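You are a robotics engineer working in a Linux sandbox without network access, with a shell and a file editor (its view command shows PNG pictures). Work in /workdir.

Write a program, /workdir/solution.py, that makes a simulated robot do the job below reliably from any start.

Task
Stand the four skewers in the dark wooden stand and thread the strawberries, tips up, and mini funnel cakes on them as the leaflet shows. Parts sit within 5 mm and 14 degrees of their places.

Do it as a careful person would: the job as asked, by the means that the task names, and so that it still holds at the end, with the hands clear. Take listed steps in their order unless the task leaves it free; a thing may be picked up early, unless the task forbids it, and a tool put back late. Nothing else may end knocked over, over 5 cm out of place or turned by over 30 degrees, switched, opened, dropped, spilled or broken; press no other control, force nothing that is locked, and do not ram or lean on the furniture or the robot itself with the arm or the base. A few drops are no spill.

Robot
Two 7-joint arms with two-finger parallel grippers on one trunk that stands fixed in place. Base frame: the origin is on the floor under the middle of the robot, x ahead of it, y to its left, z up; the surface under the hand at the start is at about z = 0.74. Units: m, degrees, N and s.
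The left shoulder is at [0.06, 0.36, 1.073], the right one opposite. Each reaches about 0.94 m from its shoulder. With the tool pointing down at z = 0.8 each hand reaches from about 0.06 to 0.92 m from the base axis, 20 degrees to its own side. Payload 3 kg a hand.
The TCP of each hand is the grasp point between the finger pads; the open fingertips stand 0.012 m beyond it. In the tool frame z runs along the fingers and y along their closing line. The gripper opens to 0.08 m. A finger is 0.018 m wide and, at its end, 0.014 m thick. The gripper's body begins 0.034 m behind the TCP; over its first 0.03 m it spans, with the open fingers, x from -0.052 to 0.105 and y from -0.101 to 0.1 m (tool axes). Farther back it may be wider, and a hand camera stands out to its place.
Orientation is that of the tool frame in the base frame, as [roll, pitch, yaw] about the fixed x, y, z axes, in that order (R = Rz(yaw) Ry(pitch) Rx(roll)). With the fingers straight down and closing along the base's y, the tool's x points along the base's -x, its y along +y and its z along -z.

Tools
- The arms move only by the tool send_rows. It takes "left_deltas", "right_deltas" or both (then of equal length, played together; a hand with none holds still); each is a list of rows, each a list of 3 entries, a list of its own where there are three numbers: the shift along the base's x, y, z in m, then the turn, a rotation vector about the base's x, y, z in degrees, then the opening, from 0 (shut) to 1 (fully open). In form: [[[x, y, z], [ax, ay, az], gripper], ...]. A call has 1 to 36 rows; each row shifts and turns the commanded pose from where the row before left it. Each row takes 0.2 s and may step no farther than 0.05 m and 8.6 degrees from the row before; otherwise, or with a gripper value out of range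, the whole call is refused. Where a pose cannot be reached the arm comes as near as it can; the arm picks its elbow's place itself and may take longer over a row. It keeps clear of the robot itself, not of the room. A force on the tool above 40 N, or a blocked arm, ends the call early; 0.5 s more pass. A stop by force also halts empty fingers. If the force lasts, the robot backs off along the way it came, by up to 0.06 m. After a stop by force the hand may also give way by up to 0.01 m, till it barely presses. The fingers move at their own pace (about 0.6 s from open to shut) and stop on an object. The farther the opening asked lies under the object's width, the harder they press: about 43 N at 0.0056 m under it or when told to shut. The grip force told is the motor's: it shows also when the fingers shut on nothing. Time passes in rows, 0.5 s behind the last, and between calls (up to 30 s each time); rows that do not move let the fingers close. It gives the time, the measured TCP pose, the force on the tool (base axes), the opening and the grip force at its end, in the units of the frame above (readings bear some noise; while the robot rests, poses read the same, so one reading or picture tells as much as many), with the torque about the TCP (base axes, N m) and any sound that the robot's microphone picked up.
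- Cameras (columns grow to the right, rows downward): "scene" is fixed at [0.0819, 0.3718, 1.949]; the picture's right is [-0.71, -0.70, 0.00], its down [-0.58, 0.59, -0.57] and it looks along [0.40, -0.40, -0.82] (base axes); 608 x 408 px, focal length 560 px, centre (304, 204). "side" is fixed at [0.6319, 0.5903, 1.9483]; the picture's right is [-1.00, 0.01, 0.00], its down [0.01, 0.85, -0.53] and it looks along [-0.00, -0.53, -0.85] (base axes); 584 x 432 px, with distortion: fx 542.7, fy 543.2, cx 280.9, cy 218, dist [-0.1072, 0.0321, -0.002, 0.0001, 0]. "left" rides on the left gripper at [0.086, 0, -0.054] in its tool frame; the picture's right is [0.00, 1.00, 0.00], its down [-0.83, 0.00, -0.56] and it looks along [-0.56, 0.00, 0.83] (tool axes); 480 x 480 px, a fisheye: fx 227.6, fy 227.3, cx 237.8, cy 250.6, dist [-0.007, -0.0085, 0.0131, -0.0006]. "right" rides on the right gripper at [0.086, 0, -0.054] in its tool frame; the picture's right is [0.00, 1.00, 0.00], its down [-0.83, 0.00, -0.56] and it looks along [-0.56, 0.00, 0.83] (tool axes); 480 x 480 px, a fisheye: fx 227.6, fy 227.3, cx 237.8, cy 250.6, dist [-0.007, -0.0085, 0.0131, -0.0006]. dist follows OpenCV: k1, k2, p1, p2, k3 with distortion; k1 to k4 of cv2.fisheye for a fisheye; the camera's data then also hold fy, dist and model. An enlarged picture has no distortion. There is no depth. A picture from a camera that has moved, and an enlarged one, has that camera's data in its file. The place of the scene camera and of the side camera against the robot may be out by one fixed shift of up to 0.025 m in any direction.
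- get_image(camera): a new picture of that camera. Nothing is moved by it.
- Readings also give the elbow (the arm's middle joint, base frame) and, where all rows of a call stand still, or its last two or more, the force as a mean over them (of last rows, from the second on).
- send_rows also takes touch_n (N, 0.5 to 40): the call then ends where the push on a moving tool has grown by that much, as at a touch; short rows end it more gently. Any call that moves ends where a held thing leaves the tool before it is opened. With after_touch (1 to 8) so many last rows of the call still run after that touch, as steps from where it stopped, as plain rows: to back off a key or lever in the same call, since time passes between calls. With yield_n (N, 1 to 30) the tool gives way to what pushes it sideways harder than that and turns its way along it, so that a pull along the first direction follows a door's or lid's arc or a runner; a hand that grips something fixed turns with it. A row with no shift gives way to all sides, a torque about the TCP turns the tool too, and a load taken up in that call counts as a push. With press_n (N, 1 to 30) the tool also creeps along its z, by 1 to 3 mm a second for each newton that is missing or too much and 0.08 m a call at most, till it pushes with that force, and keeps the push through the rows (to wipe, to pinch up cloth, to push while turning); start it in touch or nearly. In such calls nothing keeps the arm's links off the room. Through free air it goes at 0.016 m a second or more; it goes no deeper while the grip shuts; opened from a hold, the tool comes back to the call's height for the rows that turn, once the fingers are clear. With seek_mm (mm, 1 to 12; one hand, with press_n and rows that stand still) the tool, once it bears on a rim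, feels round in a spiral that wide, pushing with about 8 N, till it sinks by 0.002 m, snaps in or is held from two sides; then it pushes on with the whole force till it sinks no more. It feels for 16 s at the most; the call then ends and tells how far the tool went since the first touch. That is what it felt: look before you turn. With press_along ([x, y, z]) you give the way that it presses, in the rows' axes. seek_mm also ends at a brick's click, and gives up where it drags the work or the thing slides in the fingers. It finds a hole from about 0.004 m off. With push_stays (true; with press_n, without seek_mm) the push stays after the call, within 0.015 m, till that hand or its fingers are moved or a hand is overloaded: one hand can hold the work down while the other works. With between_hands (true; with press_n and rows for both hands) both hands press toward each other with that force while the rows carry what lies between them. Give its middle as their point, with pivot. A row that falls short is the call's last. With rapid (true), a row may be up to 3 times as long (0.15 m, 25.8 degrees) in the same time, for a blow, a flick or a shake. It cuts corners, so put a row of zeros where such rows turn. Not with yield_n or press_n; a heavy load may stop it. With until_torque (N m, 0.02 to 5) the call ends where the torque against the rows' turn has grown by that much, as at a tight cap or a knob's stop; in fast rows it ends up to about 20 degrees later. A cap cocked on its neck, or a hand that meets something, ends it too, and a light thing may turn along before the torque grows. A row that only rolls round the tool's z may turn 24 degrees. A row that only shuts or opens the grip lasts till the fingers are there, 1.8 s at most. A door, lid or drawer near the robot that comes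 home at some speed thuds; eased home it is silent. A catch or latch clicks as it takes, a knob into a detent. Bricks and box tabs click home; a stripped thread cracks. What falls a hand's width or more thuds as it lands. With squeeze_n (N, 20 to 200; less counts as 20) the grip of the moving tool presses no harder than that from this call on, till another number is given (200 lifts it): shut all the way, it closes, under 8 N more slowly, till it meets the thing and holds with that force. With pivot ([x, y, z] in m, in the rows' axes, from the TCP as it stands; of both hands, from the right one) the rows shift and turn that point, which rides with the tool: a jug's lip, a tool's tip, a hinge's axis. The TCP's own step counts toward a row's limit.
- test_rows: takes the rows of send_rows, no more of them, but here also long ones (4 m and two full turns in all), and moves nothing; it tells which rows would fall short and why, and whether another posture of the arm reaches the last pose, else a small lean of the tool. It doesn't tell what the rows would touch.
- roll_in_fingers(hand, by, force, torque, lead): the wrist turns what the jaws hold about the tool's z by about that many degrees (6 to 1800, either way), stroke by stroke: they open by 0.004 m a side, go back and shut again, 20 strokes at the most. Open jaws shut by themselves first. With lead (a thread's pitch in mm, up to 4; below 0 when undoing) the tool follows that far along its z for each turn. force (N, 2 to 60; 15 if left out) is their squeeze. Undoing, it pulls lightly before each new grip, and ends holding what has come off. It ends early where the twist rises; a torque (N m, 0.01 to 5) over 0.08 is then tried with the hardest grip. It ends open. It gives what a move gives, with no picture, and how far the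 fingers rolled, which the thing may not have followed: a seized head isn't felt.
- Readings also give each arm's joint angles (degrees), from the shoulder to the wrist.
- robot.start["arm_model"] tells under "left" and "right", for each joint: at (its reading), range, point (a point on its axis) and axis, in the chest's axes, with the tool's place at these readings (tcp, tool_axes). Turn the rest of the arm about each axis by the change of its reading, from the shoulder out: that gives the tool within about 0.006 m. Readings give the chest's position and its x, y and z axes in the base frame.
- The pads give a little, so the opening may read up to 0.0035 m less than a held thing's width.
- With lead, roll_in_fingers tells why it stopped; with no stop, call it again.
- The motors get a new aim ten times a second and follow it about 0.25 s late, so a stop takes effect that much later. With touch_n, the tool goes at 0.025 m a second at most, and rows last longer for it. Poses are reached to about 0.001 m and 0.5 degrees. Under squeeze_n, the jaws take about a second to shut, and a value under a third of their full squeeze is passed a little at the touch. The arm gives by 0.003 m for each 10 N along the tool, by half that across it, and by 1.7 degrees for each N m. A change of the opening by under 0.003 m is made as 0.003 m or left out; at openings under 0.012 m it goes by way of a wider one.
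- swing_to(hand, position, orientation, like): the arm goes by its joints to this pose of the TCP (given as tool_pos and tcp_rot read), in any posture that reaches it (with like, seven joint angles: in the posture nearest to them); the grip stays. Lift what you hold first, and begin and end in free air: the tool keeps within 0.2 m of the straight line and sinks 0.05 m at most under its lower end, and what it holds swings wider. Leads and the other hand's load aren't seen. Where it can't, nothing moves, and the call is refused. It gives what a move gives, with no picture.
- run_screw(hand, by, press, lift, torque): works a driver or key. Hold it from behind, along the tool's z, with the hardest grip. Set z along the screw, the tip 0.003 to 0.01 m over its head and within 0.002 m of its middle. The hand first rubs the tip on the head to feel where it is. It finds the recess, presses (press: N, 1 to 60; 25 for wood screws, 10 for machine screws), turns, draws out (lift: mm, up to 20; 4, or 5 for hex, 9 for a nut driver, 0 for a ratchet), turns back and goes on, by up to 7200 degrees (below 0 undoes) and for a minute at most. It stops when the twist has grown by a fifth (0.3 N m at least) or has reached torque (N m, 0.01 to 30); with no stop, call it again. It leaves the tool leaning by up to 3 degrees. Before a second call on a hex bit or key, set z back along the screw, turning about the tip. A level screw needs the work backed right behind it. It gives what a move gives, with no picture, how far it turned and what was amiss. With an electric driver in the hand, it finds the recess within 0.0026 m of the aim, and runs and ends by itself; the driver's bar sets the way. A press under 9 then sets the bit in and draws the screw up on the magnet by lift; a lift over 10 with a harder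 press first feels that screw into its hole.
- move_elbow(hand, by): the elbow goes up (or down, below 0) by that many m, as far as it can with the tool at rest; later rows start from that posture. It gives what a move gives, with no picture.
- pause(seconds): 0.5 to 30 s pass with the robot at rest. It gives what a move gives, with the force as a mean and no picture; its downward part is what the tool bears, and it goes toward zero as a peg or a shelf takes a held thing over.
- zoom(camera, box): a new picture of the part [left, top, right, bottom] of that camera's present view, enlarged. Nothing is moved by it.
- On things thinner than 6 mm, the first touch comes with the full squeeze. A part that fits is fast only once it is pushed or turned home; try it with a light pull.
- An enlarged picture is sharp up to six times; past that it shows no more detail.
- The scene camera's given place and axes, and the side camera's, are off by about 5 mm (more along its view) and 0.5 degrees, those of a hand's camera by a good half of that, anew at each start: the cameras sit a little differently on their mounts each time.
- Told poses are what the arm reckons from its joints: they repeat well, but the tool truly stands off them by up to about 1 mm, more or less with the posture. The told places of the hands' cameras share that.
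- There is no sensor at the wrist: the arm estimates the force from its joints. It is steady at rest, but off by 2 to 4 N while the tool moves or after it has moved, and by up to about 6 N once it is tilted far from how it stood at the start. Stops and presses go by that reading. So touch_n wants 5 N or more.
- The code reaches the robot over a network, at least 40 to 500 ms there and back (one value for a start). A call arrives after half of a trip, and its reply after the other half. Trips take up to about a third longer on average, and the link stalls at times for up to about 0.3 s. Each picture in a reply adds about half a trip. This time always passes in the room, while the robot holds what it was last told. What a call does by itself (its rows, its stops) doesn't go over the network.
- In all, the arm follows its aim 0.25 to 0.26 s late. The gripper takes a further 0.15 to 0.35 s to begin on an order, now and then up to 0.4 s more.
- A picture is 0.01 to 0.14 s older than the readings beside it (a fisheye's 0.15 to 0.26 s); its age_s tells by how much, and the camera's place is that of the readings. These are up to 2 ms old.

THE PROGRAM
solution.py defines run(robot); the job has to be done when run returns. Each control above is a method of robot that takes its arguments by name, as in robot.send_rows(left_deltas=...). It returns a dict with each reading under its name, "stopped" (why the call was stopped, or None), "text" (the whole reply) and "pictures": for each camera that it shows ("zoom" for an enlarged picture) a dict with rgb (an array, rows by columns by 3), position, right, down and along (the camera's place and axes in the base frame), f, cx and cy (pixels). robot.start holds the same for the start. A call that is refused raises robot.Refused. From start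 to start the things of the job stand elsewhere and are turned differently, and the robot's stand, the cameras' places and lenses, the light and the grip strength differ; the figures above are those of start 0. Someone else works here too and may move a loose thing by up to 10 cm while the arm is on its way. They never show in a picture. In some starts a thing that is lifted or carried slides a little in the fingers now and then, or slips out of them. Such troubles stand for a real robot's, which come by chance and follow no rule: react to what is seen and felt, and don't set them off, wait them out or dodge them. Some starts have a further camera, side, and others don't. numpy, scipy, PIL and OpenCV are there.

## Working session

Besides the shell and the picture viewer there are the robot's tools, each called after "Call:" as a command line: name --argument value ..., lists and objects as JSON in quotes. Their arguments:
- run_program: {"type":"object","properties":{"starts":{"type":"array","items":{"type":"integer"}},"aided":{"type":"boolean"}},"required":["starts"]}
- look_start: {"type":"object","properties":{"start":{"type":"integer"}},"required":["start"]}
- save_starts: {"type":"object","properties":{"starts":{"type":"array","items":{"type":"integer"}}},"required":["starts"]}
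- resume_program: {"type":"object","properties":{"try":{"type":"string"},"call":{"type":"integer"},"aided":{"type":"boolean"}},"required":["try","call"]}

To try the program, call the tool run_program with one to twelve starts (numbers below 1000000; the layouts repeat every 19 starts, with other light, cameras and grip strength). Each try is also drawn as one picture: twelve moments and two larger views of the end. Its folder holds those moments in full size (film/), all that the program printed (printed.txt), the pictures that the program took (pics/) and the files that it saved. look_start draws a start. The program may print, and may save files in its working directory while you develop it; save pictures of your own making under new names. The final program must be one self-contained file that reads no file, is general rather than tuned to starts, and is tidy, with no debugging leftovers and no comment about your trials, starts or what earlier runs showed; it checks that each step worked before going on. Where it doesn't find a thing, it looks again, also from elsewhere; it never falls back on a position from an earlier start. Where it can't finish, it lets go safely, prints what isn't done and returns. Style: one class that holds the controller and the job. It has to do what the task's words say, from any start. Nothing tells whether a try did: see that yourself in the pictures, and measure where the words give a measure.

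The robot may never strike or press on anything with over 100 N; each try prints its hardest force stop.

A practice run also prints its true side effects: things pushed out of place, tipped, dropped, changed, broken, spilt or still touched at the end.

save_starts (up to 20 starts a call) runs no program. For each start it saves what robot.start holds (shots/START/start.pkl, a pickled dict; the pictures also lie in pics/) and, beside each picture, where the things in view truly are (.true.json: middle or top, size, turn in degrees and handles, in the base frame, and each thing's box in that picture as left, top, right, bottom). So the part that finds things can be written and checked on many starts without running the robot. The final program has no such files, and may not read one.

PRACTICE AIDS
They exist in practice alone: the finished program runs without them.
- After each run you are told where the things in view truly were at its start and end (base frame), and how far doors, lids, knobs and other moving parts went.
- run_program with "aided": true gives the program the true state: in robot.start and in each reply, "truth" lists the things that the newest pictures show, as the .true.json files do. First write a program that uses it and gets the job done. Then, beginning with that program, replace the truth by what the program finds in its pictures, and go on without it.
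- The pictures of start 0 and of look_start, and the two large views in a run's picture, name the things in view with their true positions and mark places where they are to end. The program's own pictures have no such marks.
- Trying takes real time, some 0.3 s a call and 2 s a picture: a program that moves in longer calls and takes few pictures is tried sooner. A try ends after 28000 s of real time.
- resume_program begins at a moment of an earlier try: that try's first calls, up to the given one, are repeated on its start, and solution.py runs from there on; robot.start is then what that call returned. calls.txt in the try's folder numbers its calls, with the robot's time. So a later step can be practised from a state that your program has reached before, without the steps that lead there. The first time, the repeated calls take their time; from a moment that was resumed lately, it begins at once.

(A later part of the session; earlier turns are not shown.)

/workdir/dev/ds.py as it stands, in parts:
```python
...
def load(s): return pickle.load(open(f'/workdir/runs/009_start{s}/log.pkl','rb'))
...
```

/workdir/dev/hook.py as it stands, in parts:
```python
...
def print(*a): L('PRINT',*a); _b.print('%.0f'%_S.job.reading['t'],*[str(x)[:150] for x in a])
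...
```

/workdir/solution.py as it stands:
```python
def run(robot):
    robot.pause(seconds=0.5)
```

View /workdir/tmp/a.png

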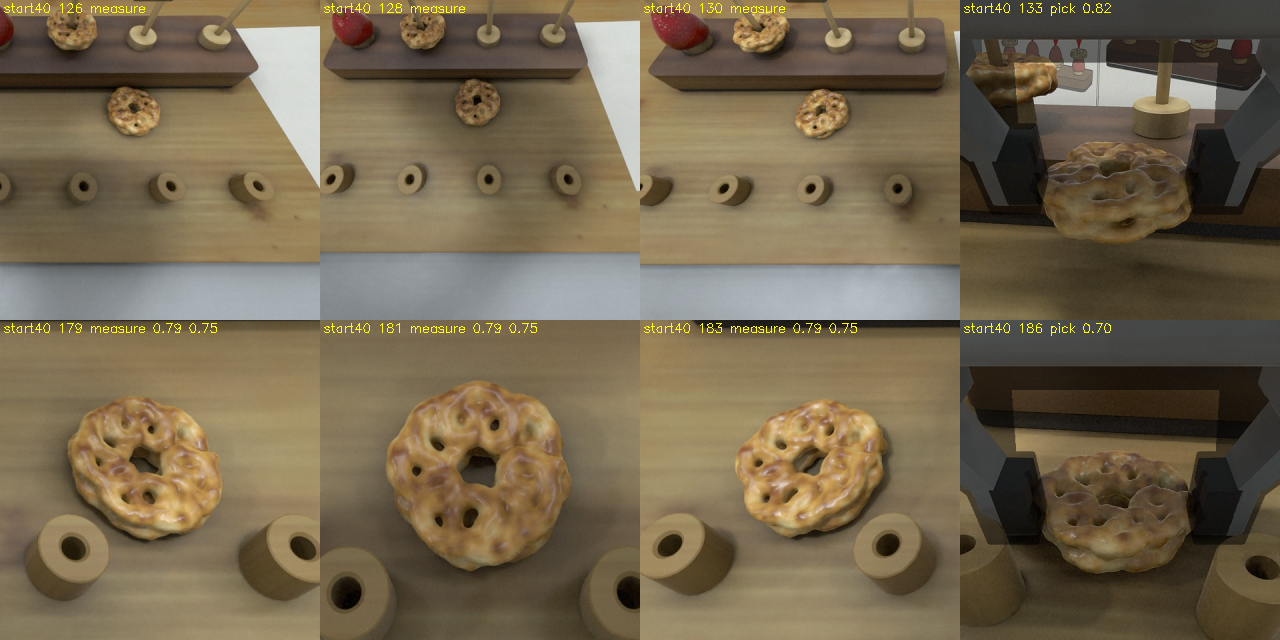

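```bash
cd /workdir && python3 -c "
import json
for f in ('shots/0/pics',):
    import glob
    g=sorted(glob.glob('shots/0/**/*.true.json',recursive=True)); print(g[:1]); d=json.load(open(g[0])); print(type(d), (list(d.keys()) if isinstance(d,dict) else ''), str(d)[:600]); print(set(t['name'] for t in (d if isinstance(d,list) else d.get('things'))))"
```

```text
['shots/0/pics/000_left.true.json']
<class 'dict'> ['time_s', 'things'] {'time_s': 0.0, 'things': [{'name': 'bamboo skewer', 'centre': [0.6, -0.075, 0.818], 'size': [0.027, 0.027, 0.132], 'yaw': -90.0, 'tilt': 0, 'foot_top_z': [0.752, 0.884], 'box': [76, 179, 114, 210]}, {'name': 'cored strawberry', 'centre': [0.533, 0.02, 0.763], 'size': [0.038, 0.036, 0.034], 'yaw': -136.0, 'tilt': 25, 'foot_top_z': [0.736, 0.789], 'box': [137, 135, 161, 158]}, {'name': 'mini funnel cake', 'centre': [0.516, -0.332, 0.748], 'size': [0.052, 0.052, 0.016], 'yaw': -105.0, 'tilt': 0, 'foot_top_z': [0.74, 0.756], 'box': [19, 150, 40, 177]}, {'name': 'cored strawberry', 'centre': [0.62
{'cored strawberry', 'mini funnel cake', 'bamboo skewer'}
```

```bash
cd /workdir && ls && cat mk.sh && wc -l src/*.py dev/*.py && cat src/a_head.py
```

```text
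__pycache__
dev
mk.sh
pics
runs
shots
solution.py
src
start0
tmp
#!/bin/bash
cd /workdir; cat src/*.py > solution.py; [ "$1" = final ] || cat dev/hook.py $1 >> solution.py; python3 -m py_compile solution.py
   264 src/a_head.py
   117 src/b_find.py
   116 src/b_plan.py
   610 src/c_job.py
    39 dev/ba1.py
    32 dev/ba2.py
    56 dev/base.py
     9 dev/drop.py
    16 dev/ds.py
    15 dev/e2.py
    25 dev/e3.py
    27 dev/e4.py
    20 dev/e5.py
    33 dev/e6.py
    37 dev/e7.py
    24 dev/e8.py
    11 dev/e9.py
     8 dev/exp.py
    57 dev/fitlib.py
    13 dev/gr.py
    87 dev/hook.py
    24 dev/hx.py
    15 dev/mont.py
    26 dev/pad1.py
    27 dev/rv.py
    24 dev/sv1.py
    20 dev/t1.py
    23 dev/t2.py
    14 dev/t3.py
    21 dev/t4.py
    23 dev/t5.py
    11 dev/t6.py
    22 dev/t7.py
    11 dev/t8.py
    30 dev/x1.py
  1907 total
"""Stand four skewers in their stand and thread strawberries and funnel cakes on them.

Lengths are in metres and angles in degrees unless a name or comment says otherwise.
"""
from types import SimpleNamespace as Record

import cv2
import numpy as np
from scipy.ndimage import gaussian_filter1d, uniform_filter1d
from scipy.spatial.transform import Rotation

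MM = 0.001
UP = np.array([0.0, 0.0, 1.0])

# The leaflet: what goes on the four skewers, lowest layer first.
LAYERS = (("berry", "cake", "cake", "berry"),
          ("cake", "berry", "berry", "cake"),
          ("berry", "cake", "cake", "berry"))

# Heights of the work place and sizes of the parts.
TABLE, BOARD, HOLDER, STAND = 0.740, 0.752, 0.776, 0.786
HOLE_PITCH = 0.075
FOOT, COLLAR_TOP = 0.024, 0.036
LENGTH = {"berry": 0.034, "cake": 0.016, "skewer": 0.132}
# Each part is made of convex bodies of revolution: (height, radius) in mm.
SHAPE = {
    "berry": [[(0, 16.3), (5, 18), (9, 18.3), (14, 17.6), (20, 16.1), (26, 13.4), (34, 8.7)]],
    "cake": [[(0, 20.5), (2, 23.5), (5, 25), (8, 25.2), (12, 24.6), (16, 19)]],
    "skewer": [[(36, 3), (120, 3), (132, 1.2)], [(24, 13.5), (36, 13.5)]],
    "holder": [[(0, 13), (24, 13)]],
    "hole": [[(0, 3.2)]],
}

# Where the fingers take a part (height on its axis), and how wide they come to it.
GRASP_HEIGHTS = {"berry": (0.0138, 0.016, 0.018), "cake": (0.0138, 0.016, 0.018), "skewer": (0.108, 0.07)}
OPEN_WIDTH = {"berry": 0.05, "cake": 0.064, "skewer": 0.028}
# Soft food is felt for with ever narrower openings: the first one, the last one, and the force (N) that holds it.
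FEEL = {"berry": (0.0385, 0.031, 0.45), "cake": (0.0535, 0.047, 0.9)}
FIRST_TOUCH = 0.22
# The share of a held part's outline that has to lie on edges.
HELD_MATCH = {"berry": 0.55, "cake": 0.35, "skewer": 0.4}

# The arms: shoulder, middle of the wrist's roll, resting place, and where the survey pictures are taken.
ARMS = {"right": ((0.06, -0.36, 1.073), 45, (0.42, -0.44, 1.05), (-0.5, -0.3, -0.1)),
        "left": ((0.06, 0.36, 1.073), -45, (0.38, 0.55, 1.05), (0.4, 0.2, 0.0))}
FULL_WIDTH = 0.08
DOWN = np.diag([-1.0, 1.0, -1.0])
# The hand without its fingers, as cross-sections (z, x from, x to, y from, y to), with the air each piece needs.
HAND = (([(-0.034, -0.024, 0.024, -0.102, 0.102), (-0.05, -0.032, 0.032, -0.102, 0.102),
          (-0.1, -0.032, 0.032, -0.102, 0.102)], 0.004),
        ([(-0.04, -0.052, -0.02, -0.022, 0.022), (-0.1, -0.052, -0.02, -0.022, 0.022)], 0.005),
        ([(-0.038, 0.066, 0.105, -0.022, 0.022), (-0.06, 0.03, 0.105, -0.022, 0.022),
          (-0.1, 0.03, 0.105, -0.022, 0.022)], 0.005),
        ([(-0.1, -0.05, 0.05, -0.05, 0.05), (-0.27, -0.09, 0.09, -0.09, 0.09)], 0.01))
# Sideways margins round obstacles, and what it costs a plan to have no more than that.
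MARGINS, MARGIN_COSTS = (0.002, 0.004, 0.008, 0.014, 0.022), np.array([np.inf, 6.0, 2.5, 1.0, 0.3, 0.0])

# The hand camera's nominal mount and the middle of an open finger pad, in the tool frame.
MOUNT_AT = np.array([0.0862, 0.0, -0.0545])
MOUNT_AXES = np.array([[0, 1, 0], [-0.82688, 0, -0.56237], [-0.56237, 0, 0.82688]]).T
PAD_MIDDLE = np.array([-0.0016, 0.046, 0.0035])

# The grid of the maps seen from above.
CELL = 0.002
GRID = np.dstack(np.meshgrid(np.arange(0.34, 0.96, CELL), np.arange(-0.8, 0.68, CELL), indexing="ij"))


def unit(v):
    v = np.asarray(v, float)
    return v / (np.linalg.norm(v, axis=-1, keepdims=True) + 1e-12)


def turn(vector):
    return Rotation.from_rotvec(vector, degrees=True).as_matrix()


def angle(a, b):
    return np.degrees(np.arccos(np.clip(unit(a) @ unit(b), -1, 1)))


def frame(axis):
    """Axes whose third is the given one."""
    x = unit(np.cross([0, 1, 0] if abs(axis[1]) < 0.9 else UP, axis))
    return np.array([x, np.cross(axis, x), axis]).T


def lathe(profile, n=40):
    a = np.linspace(0, 2 * np.pi, n, endpoint=False)
    return np.vstack([np.c_[r * np.cos(a), r * np.sin(a), np.full(n, h)] for h, r in profile]) * MM


def part(kind, at, axis=UP, girth=1.0):
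    """A part with the middle of its lower end at `at`; girth scales its radius."""
    return Record(kind=kind, at=np.array(at, float), axis=unit(axis), girth=girth, match=0.0)


def along(thing, height):
    return thing.at + thing.axis * height


def middle(thing):
    return along(thing, LENGTH.get(thing.kind, 0) / 2)


def bodies(thing, shape=None):
    scale = [thing.girth, thing.girth, 1]
    return [thing.at + lathe(p) * scale @ frame(thing.axis).T for p in shape or SHAPE[thing.kind]]


def fingers(width):
    """The tips and shanks of both fingers, in the form of HAND."""
    tip, shank = ((0.012, 0, 0.015), (-0.006, 0, 0.015)), ((-0.005, 0.006, 0.015), (-0.034, 0, 0.04))
    return [([(z, -0.0095, 0.0095, side * (width / 2 + inner), side * (width / 2 + outer))
              for z, inner, outer in rows], air) for side in (-1, 1) for rows, air in ((tip, 0.0012), (shank, 0.003))]


def corners(sections):
    return np.array([(x, y, s[0]) for s in sections for x in s[1:3] for y in s[3:5]])


def project(view, points):
    d = (points - view.at) @ view.axes
    return d[..., :2] / np.maximum(d[..., 2:], 1e-3) * view.f + view.centre


def rays(view, pixels):
    d = (np.asarray(pixels) - view.centre) / view.f
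    return np.concatenate([d, np.ones(d.shape[:-1] + (1,))], axis=-1) @ view.axes.T


def sample(image, pixels, outside=0):
    p = np.asarray(pixels, np.float32)
    return cv2.remap(image, p[..., 0], p[..., 1], cv2.INTER_LINEAR, borderValue=(outside,) * 4)


def blur(image, sigma):
    return cv2.GaussianBlur(image.astype(np.float32), (0, 0), sigma)


def disc(radius):
    n = int(round(radius))
    return cv2.getStructuringElement(cv2.MORPH_ELLIPSE, (2 * n + 1, 2 * n + 1))


def hide(mask, view, points, margin=0):
    """Clear what a convex body covers in a view's mask."""
    hull = cv2.convexHull(np.clip(project(view, points), -5000, 5000).round().astype(np.int32))
    cv2.fillConvexPoly(mask, hull, 0)
    if margin:
        cv2.polylines(mask, [hull], True, 0, 2 * margin)


def make_view(picture, shift, offset, white, width):
    """A hand camera's enlarged picture: brightness, redness, yellowness, true place and free pixels."""
    log = np.log(blur(picture["rgb"], 0.7) + 5)
    image = np.dstack([np.log(np.exp(log).mean(2)), -np.diff(log, axis=2) - white]).astype(np.float32)
    axes = Rotation.from_matrix(np.array([picture["right"], picture["down"], picture["along"]]).T).as_matrix()
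    tool = axes @ MOUNT_AXES.T
    told = np.array(picture["position"]) - shift
    view = Record(image=image, rgb=picture["rgb"], at=told + tool @ offset, axes=axes, f=picture["f"],
                  centre=np.array([picture["cx"], picture["cy"]]) - 0.5, tcp=told - tool @ MOUNT_AT, tool=tool,
                  free=np.ones(image.shape[:2], np.uint8), close=False)
    for sections, _ in fingers(width) + [(HAND[0][0][:2], 0)]:
        hide(view.free, view, view.tcp + corners(sections) @ tool.T, 1 + int(view.f / 200))
    return view


def outline(view, points, count):
    """Evenly spaced points of a convex body's outline: in space, in the picture, and their normals there."""
    pixels = project(view, points)
    i = cv2.convexHull(pixels.astype(np.float32), returnPoints=False)[:, 0]
    j = np.roll(i, -1)
    side = pixels[j] - pixels[i]
    length = np.linalg.norm(side, axis=1)
    start = np.r_[0, np.cumsum(length)]
    wanted = (np.arange(count) + 0.5) / count * start[-1]
    k = np.searchsorted(start, wanted) - 1
    space = points[i[k]] + ((wanted - start[k]) / length[k])[:, None] * (points[j[k]] - points[i[k]])
    at = project(view, space)
    normal = unit(side[k][:, ::-1] * [1, -1])
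    normal *= np.sign(((at - pixels[i].mean(0)) * normal).sum(1))[:, None]
    return space, at, normal


def find_edges(view, at, normal, scale, reach, kind):
    """How far outside the given outline points (mm) the part's edge lies, and how clear it is (0 to 1)."""
    step, pad = 0.15, 16
    n = int(reach / step) + pad
    s = np.arange(-n, n + 1) * step
    across = normal[:, ::-1] * [1, -1]
    spread = (-1.5, -0.75, 0, 0.75, 1.5) if kind == "skewer" else (-0.4, 0, 0.4)
    line = np.mean([sample(view.image, at[:, None] + (normal[:, None] * s[:, None] + across[:, None] * d)
                           * scale[:, None, None]) for d in spread], axis=0)
    line[..., 1] = np.minimum(line[..., 1], 0.85)
    sigma = max(1.0, 0.7 / (scale.mean() * step))
    fall = -gaussian_filter1d(line, sigma, axis=1, order=1) * sigma * 2.5

    def beyond(values):
        return np.roll(uniform_filter1d(values, 10, axis=1), -9, axis=1)

    if kind == "hole":
        clear = -fall[..., 0] / 0.3
    elif kind == "berry":
        clear = fall[..., 1] * np.clip((0.85 - beyond(line[..., 1])) / 0.3, 0.1, 1) / 0.15
        if view.close:
            clear = np.maximum(clear, np.minimum(np.linalg.norm(fall, axis=2) / 0.15, 1) * (beyond(line[..., 1]) < 0.6))
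    elif kind == "cake":
        size = np.linalg.norm(fall, axis=2)
        warm = np.clip(np.roll(beyond(line[..., 2]), 18, axis=1) / 0.3, 0, 1)
        clear = np.minimum(size, 0.25) * np.clip(1 - beyond(size) / (size + 1e-3), 0, 1) * warm / 0.12
    else:
        clear = np.linalg.norm(fall, axis=2) / 0.06
    clear, s = np.maximum(clear[:, pad:-pad], 0), s[pad:-pad]
    liked = np.sqrt(clear) * np.exp(-0.5 * (s / reach) ** 2)
    liked[:, 1:-1] *= (clear[:, 1:-1] >= clear[:, 2:]) & (clear[:, 1:-1] >= clear[:, :-2])
    k, row = liked[:, 1:-1].argmax(1) + 1, np.arange(len(at))
    a, b, c = clear[row, k - 1], clear[row, k], clear[row, k + 1]
    offset = s[k] + step * np.clip(0.5 * (a - c) / np.minimum(a - 2 * b + c, -1e-9), -0.5, 0.5)
    return offset, np.minimum(b, 1) * (liked[row, k] > 0)


def fit(guess, views, reaches=(5, 3, 2, 1.5, 1), shift=10.0, lean=30.0, girth=0.02, shape=None, pivot=None):
    """Fit a part's outlines to the edges in the views.

    shift (mm, one value or one a base axis), lean (about the point `pivot` up its axis) and girth tell how
    far the guess may be out. The result's match is the share of the outline that lies on edges.
    """
    kind = guess.kind
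    pivot = LENGTH.get(kind, 0) / 2 if pivot is None else pivot
    noise = {"cake": 0.7, "berry": 0.5}.get(kind, 0.2)
    prior = np.r_[np.ones(3) / shift, np.ones(2) / lean, 1 / girth] ** 2
    thing, moved = part(kind, guess.at, guess.axis, guess.girth), np.zeros(6)
    for reach in reaches:
        centre, tilts = along(thing, pivot), frame(thing.axis)[:, :2]
        solids, rows, offsets, clear = bodies(thing, shape), [], [], []
        for view in views:
            for k, solid in enumerate(solids):
                free = view.free.copy()
                for other in solids[:k]:
                    hide(free, view, other, 3)
                space, at, normal = outline(view, solid, 24 if kind == "hole" else 60)
                seen = sample(free, at[None])[0] > 0
                if seen.any():
                    space, at, normal = space[seen], at[seen], normal[seen]
                    scale = view.f / ((space - view.at) @ view.axes[:, 2]) * MM
                    offset, weight = find_edges(view, at, normal, scale, reach, kind)
                    out = np.c_[normal, -((at - view.centre) * normal).sum(1) / view.f] @ view.axes.T
                    arm = (space - centre) / MM
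                    radial = arm - np.outer(arm @ thing.axis, thing.axis)
                    rows.append(np.c_[out, np.radians(np.cross(arm, out) @ tilts), (radial * out).sum(1)])
                    offsets.append(offset)
                    clear.append(weight)
        if not rows:
            return thing
        rows, offsets, clear = np.vstack(rows), np.concatenate(offsets), np.concatenate(clear)
        change = np.zeros(6)
        for slack in np.geomspace(max(reach, noise), max(reach / 4, noise), 5):
            weight = 0.15 * clear / (1 + ((offsets - rows @ change) / slack) ** 2) ** 2 / noise ** 2
            change = np.linalg.solve(rows.T * weight @ rows + np.diag(prior), rows.T * weight @ offsets - prior * moved)
        moved += change
        axis = turn(tilts @ change[3:5]) @ thing.axis
        thing = part(kind, centre + change[:3] * MM - axis * pivot, axis, thing.girth * (1 + change[5]))
        thing.match = np.mean(clear * np.exp(-0.5 * ((offsets - rows @ change) / (1.3 * noise)) ** 2))
    return thing
```

```bash
cd /workdir && cat src/b_find.py src/b_plan.py
```

```text
def camera_offset(views):
    """Where a hand camera truly sits against its nominal mount, from the open pads; None if they aren't clear."""
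    view, grey = views[0], blur(np.max([v.rgb.max(2) for v in views], axis=0), 0.8)
    sights = []
    for side in (-1, 1):
        u, v = project(view, view.tcp + view.tool @ (PAD_MIDDLE * [1, side, 1])).astype(int)
        left, top = max(u - 60, 0), max(v - 65, 0)
        crop = grey[top:v + 65, left:u + 60]
        dark, light = np.percentile(crop, [8, 40])
        mask = cv2.morphologyEx(np.uint8(crop < 0.6 * dark + 0.4 * light), cv2.MORPH_OPEN, np.ones((5, 5)))
        count, _, stats, centres = cv2.connectedComponentsWithStats(mask)
        if count < 2:
            return None
        k = 1 + stats[1:, cv2.CC_STAT_AREA].argmax()
        sights.append(rays(view, centres[k] + [left, top]) @ view.tool)
    depth = 2 * PAD_MIDDLE[1] / (sights[1][1] - sights[0][1])
    offset = PAD_MIDDLE * [1, 0, 1] - depth * np.mean(sights, axis=0) - MOUNT_AT
    level = depth * np.linalg.norm((sights[1] - sights[0])[[0, 2]])
    return offset if level < 0.0015 and np.linalg.norm(offset) < 0.016 else None


def overhead(views, z, grid=GRID):
    """Brightness, redness, yellowness and roughness at height z, mostly from the steepest view of each cell."""
    points = np.dstack([grid, np.full(grid.shape[:2], z)])
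    total, weights = 0, 1e-9
    for view in views:
        pixels = project(view, points)
        bright = view.image[..., 0]
        size = 0.002 * view.f / (view.at[2] - np.mean(z))
        rough = np.abs(blur(bright, 0.3 * size) - blur(bright, 1.3 * size))
        weight = sample(view.free, pixels) * unit(view.at - points)[..., 2] ** 16
        total = total + sample(blur(np.dstack([view.image, rough]), 0.3 * size), pixels) * weight[..., None]
        weights = weights + weight
    return (total / weights[..., None]).astype(np.float32)


def ring_mean(image, inner, outer, sector=None):
    """The mean of a map over a ring round each cell, or over one of the ring's eight sectors."""
    n = int(outer / CELL) + 1
    x, y = np.mgrid[-n:n + 1, -n:n + 1] * CELL
    radius = np.hypot(x, y)
    kernel = np.clip((outer - radius) / CELL + 0.5, 0, 1) * np.clip((radius - inner) / CELL + 0.5, 0, 1)
    if sector is not None:
        kernel *= np.maximum(np.cos(np.arctan2(y, x) - sector * np.pi / 4) - 0.8, 0)
    return cv2.filter2D(image.astype(np.float32), -1, kernel / kernel.sum())


def peaks(score, least, apart):
    """The places of a map's peaks, best first."""
    score, found = score.copy(), []
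    while score.max() > least and len(found) < 16:
        place = GRID[np.unravel_index(score.argmax(), score.shape)]
        found.append((place, score.max()))
        score[np.linalg.norm(GRID - place, axis=2) < apart] = 0
    return found


def likeness(kind, views, level):
    """A map of how much each place looks like the middle of a berry, a cake or a standing skewer's collar."""
    if kind == "skewer":
        top = overhead(views, HOLDER + COLLAR_TOP - FOOT)
        pale = top[..., 0] - 1.5 * top[..., 2]
        steps = np.sort([ring_mean(pale, 0.008, 0.012, k) - ring_mean(pale, 0.015, 0.019, k) for k in range(8)], 0)
        wood = ring_mean((top[..., 2] > 0.25) & (top[..., 1] < 0.6), 0, 0.012) > 0.9
        return 3 * steps[1:4].mean(0) * wood
    top = overhead(views, level + (0.012 if kind == "berry" else 0.009))
    red, yellow, rough = top[..., 1], top[..., 2], top[..., 3]
    if kind == "berry":
        cloth = (red > 0.25) & (red < 1.2) & (yellow < 0.25)
        return ring_mean(np.clip((red - 0.6) / 0.6, 0, 1), 0, 0.018) - ring_mean(cloth, 0.026, 0.036)
    crust = np.clip((rough - 0.015) / 0.04, 0, 1) * (yellow > 0.4) * (red < 0.8)
    crust *= np.clip((red - np.median(red[yellow > 0.4]) + 0.02) / 0.1, 0.2, 1)
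    filled = np.sort([ring_mean(crust, 0.008, 0.024, k) for k in range(8)], 0)
    return filled[:4].mean(0) * (1 - ring_mean(crust, 0.029, 0.035))


def find_board(views):
    """The board's middle, its half sizes and its axes (depth, length); None if it isn't seen."""
    wood = np.uint8(overhead(views, BOARD)[..., 2] > 0.3)
    count, labels, stats, _ = cv2.connectedComponentsWithStats(cv2.morphologyEx(wood, cv2.MORPH_OPEN, disc(1)))
    if count < 2 or stats[1:, cv2.CC_STAT_AREA].max() * CELL ** 2 < 0.08:
        return None
    cells = GRID[labels == 1 + stats[1:, cv2.CC_STAT_AREA].argmax()]
    ways = [turn([0, 0, yaw])[:2, :2] for yaw in np.arange(-20, 20, 0.25)]
    axes = min(ways, key=lambda w: np.ptp(np.percentile(cells[::5] @ w[:, 0], [1.5, 98.5])))
    local, limits = cells @ axes, np.zeros((2, 2))
    for k in (0, 1):
        strips = np.round(local[:, 1 - k] / 0.01)
        ends = np.array([[local[strips == s, k].min(), local[strips == s, k].max()] for s in np.unique(strips)])
        for side in (0, 1):
            end = ends[:, side]
            end = end[np.abs(end - (end.max() if side else end.min())) < 0.08]
            votes = np.abs(end[:, None] - end) < 0.003
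            limits[k, side] = np.median(end[votes[votes.sum(1).argmax()]])
    return Record(middle=axes @ limits.mean(1), half=np.diff(limits)[:, 0] / 2 + CELL / 2, axes=axes)


def outside(box, points):
    """How far points lie outside a box seen from above; below zero inside it."""
    return (np.abs((points[..., :2] - box.middle) @ box.axes) - box.half).max(-1)


def find_holes(views, board):
    """Four dark spots in a row on dark wood, from the robot's left to its right; None if there are none."""
    top = overhead(views, STAND)
    dark = (ring_mean(top[..., 0], 0.005, 0.009) - ring_mean(top[..., 0], 0, 0.0025)) * (outside(board, GRID) < 0)
    dark = cv2.dilate(np.clip(dark, 0, 0.3) * (ring_mean(top[..., 2] < 0.4, 0, 0.02) > 0.8), disc(1))
    best, holes = 0.08, None
    for yaw in np.arange(-15, 15.1, 1.0):
        steps = np.outer([1.5, 0.5, -0.5, -1.5], turn([0, 0, yaw])[:2, 1]) * HOLE_PITCH
        shifted = np.sort([np.roll(dark, -np.round(s / CELL).astype(int), (0, 1)) for s in steps], axis=0)
        score = blur(0.6 * shifted[0] + 0.4 * shifted.mean(0), 0.7)
        if score.max() > best:
            best, holes = score.max(), GRID[np.unravel_index(score.argmax(), score.shape)] + steps
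    return None if holes is None else np.c_[holes, np.full(4, STAND)]


def shell(width):
    """Points on the surface of the hand with its fingers so far apart, and the air that each needs below it."""
    points, airs = [], []
    for sections, air in fingers(width) + list(HAND):
        pitch = max(0.004, 1.5 * air)
        table = np.array(sections[::-1])
        levels = np.linspace(table[0, 0], table[-1, 0], 2 + int(np.ptp(table[:, 0]) / pitch))
        for z in levels:
            x0, x1, y0, y1 = (np.interp(z, table[:, 0], table[:, k]) for k in range(1, 5))
            face = np.dstack(np.meshgrid(np.linspace(x0, x1, 2 + int((x1 - x0) / pitch)),
                                         np.linspace(y0, y1, 2 + int(abs(y1 - y0) / pitch)), z))
            rim = np.ones(face.shape[:2], bool)
            rim[1:-1, 1:-1] = z == levels[-1]
            points.append(face[rim])
            airs.append(np.full(rim.sum(), air))
    return np.vstack(points).astype(np.float32), np.concatenate(airs).astype(np.float32)


def cells(points):
    index = np.round((points[..., :2] - GRID[0, 0]) / CELL).astype(int)
    return np.clip(index[..., 0], 0, GRID.shape[0] - 1), np.clip(index[..., 1], 0, GRID.shape[1] - 1)


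def raise_to(heights, thing):
    """Enter a part in a height map."""
    for solid, profile in zip(bodies(thing), SHAPE[thing.kind]):
        rings = solid.reshape(len(profile), -1, 3)
        for pair in zip(rings, rings[1:]):
            points, covered = np.vstack(pair), np.zeros(heights.shape, np.uint8)
            cv2.fillConvexPoly(covered, cv2.convexHull(np.int32(np.transpose(cells(points)[::-1]))), 1)
            np.maximum(heights, covered * np.float32(points[:, 2].max()), out=heights)


def room_costs(widened, places, axes, width):
    """What each pose of the hand costs for its nearness to things; infinite where it touches them."""
    points, air = shell(width)
    levels = np.zeros(len(places), int)
    for first in range(0, len(places), 100):
        some = slice(first, first + 100)
        world = points @ np.float32(axes[some]).transpose(0, 2, 1) + np.float32(places[some])[:, None]
        below = cells(world)
        levels[some] = sum((world[..., 2] - air > heights[below]).all(1) for heights in widened)
    return MARGIN_COSTS[levels]


def lean_to(start, end):
    """The shortest turn from one direction to another, as a rotation vector."""
    return unit(np.cross(start, end) + [0, 1e-9, 0]) * angle(start, end)


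def tool_axes(yaw, pitch=0.0):
    """The tool with a level closing line; a positive pitch raises its camera's side."""
    return turn([0, 0, yaw]) @ DOWN @ turn([0, pitch, 0])


def lean_and_yaw(hand, place, axes):
    """How the tool leans, its yaw counted within the wrist's range, and how far that is from the range's middle."""
    lean = lean_to(-UP, axes[:, 2])
    level = turn(-lean) @ axes @ DOWN
    easy = np.degrees(np.arctan2(*(place - hand.shoulder)[1::-1])) + hand.easy_roll
    strain = (np.degrees(np.arctan2(level[1, 0], level[0, 0])) - easy + 180) % 360 - 180
    return lean, easy + strain, abs(strain)


def spare_reach(hand, place, pointing=-UP):
    """How much farther the arm could stretch with the tool at this place."""
    flange = place - 0.207 * pointing - hand.shoulder
    ahead = flange @ pointing
    return 0.719 - np.hypot(ahead, np.sqrt(np.maximum((flange ** 2).sum(-1) - ahead ** 2, 0)) - 0.088)


def arm_cost(hand, place, axes, steepest=52):
    """What a pose, with the way up from it, costs the arm; infinite where it can't be had."""
    lean, _, strain = lean_and_yaw(hand, place, axes)
    tilt = np.linalg.norm(lean)
    spare = min(spare_reach(hand, p, axes[:, 2]) for p in (place, np.r_[place[:2], 0.99]))
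    if tilt > steepest or strain > 148 - 0.3 * tilt or spare < 0.012:
        return np.inf
    return 0.015 * tilt + 1.2 * (strain / 148) ** 4 + 60 * max(0.03 - spare, 0)


def between(hand, start, end, step):
    """Poses in even steps from one pose to another, the wrist rolling within its range."""
    (lean0, yaw0, _), (lean1, yaw1, _) = lean_and_yaw(hand, *start), lean_and_yaw(hand, *end)
    turning = abs(yaw1 - yaw0) + np.linalg.norm(lean1 - lean0)
    count = int(max(np.linalg.norm(end[0] - start[0]) / step, turning / min(8, 250 * step + 1))) + 1
    return [(start[0] + s * (end[0] - start[0]), turn(lean0 + s * (lean1 - lean0)) @ tool_axes(yaw0 + s * (yaw1 - yaw0)))
            for s in np.arange(1, count + 1) / count]


def into_tool(thing, place, axes):
    return part(thing.kind, (thing.at - place) @ axes, thing.axis @ axes, thing.girth)


def out_of_tool(held, place, axes):
    return part(held.kind, place + axes @ held.at, axes @ held.axis, held.girth)


def pitch_of(held):
    """The tool's pitch at which a held part stands upright."""
    return np.degrees(np.arctan2(held.axis[0], -held.axis[2]))


def ranked(options, widened, width):
    """The options whose hand poses are free, cheapest first."""
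    options = [o for o in options if np.isfinite(o.cost)]
    if options:
        places, axes = np.array([o.place for o in options]), np.array([o.axes for o in options])
        nearness = np.maximum(room_costs(widened, places, axes, width),
                              room_costs(widened, places - 0.025 * axes[:, :, 2] * np.array(
                                  [o.slanted for o in options])[:, None] + 0.003 * UP, axes, width))
        for option, cost in zip(options, nearness):
            option.cost += cost
    return sorted((o for o in options if np.isfinite(o.cost)), key=lambda o: o.cost)
```

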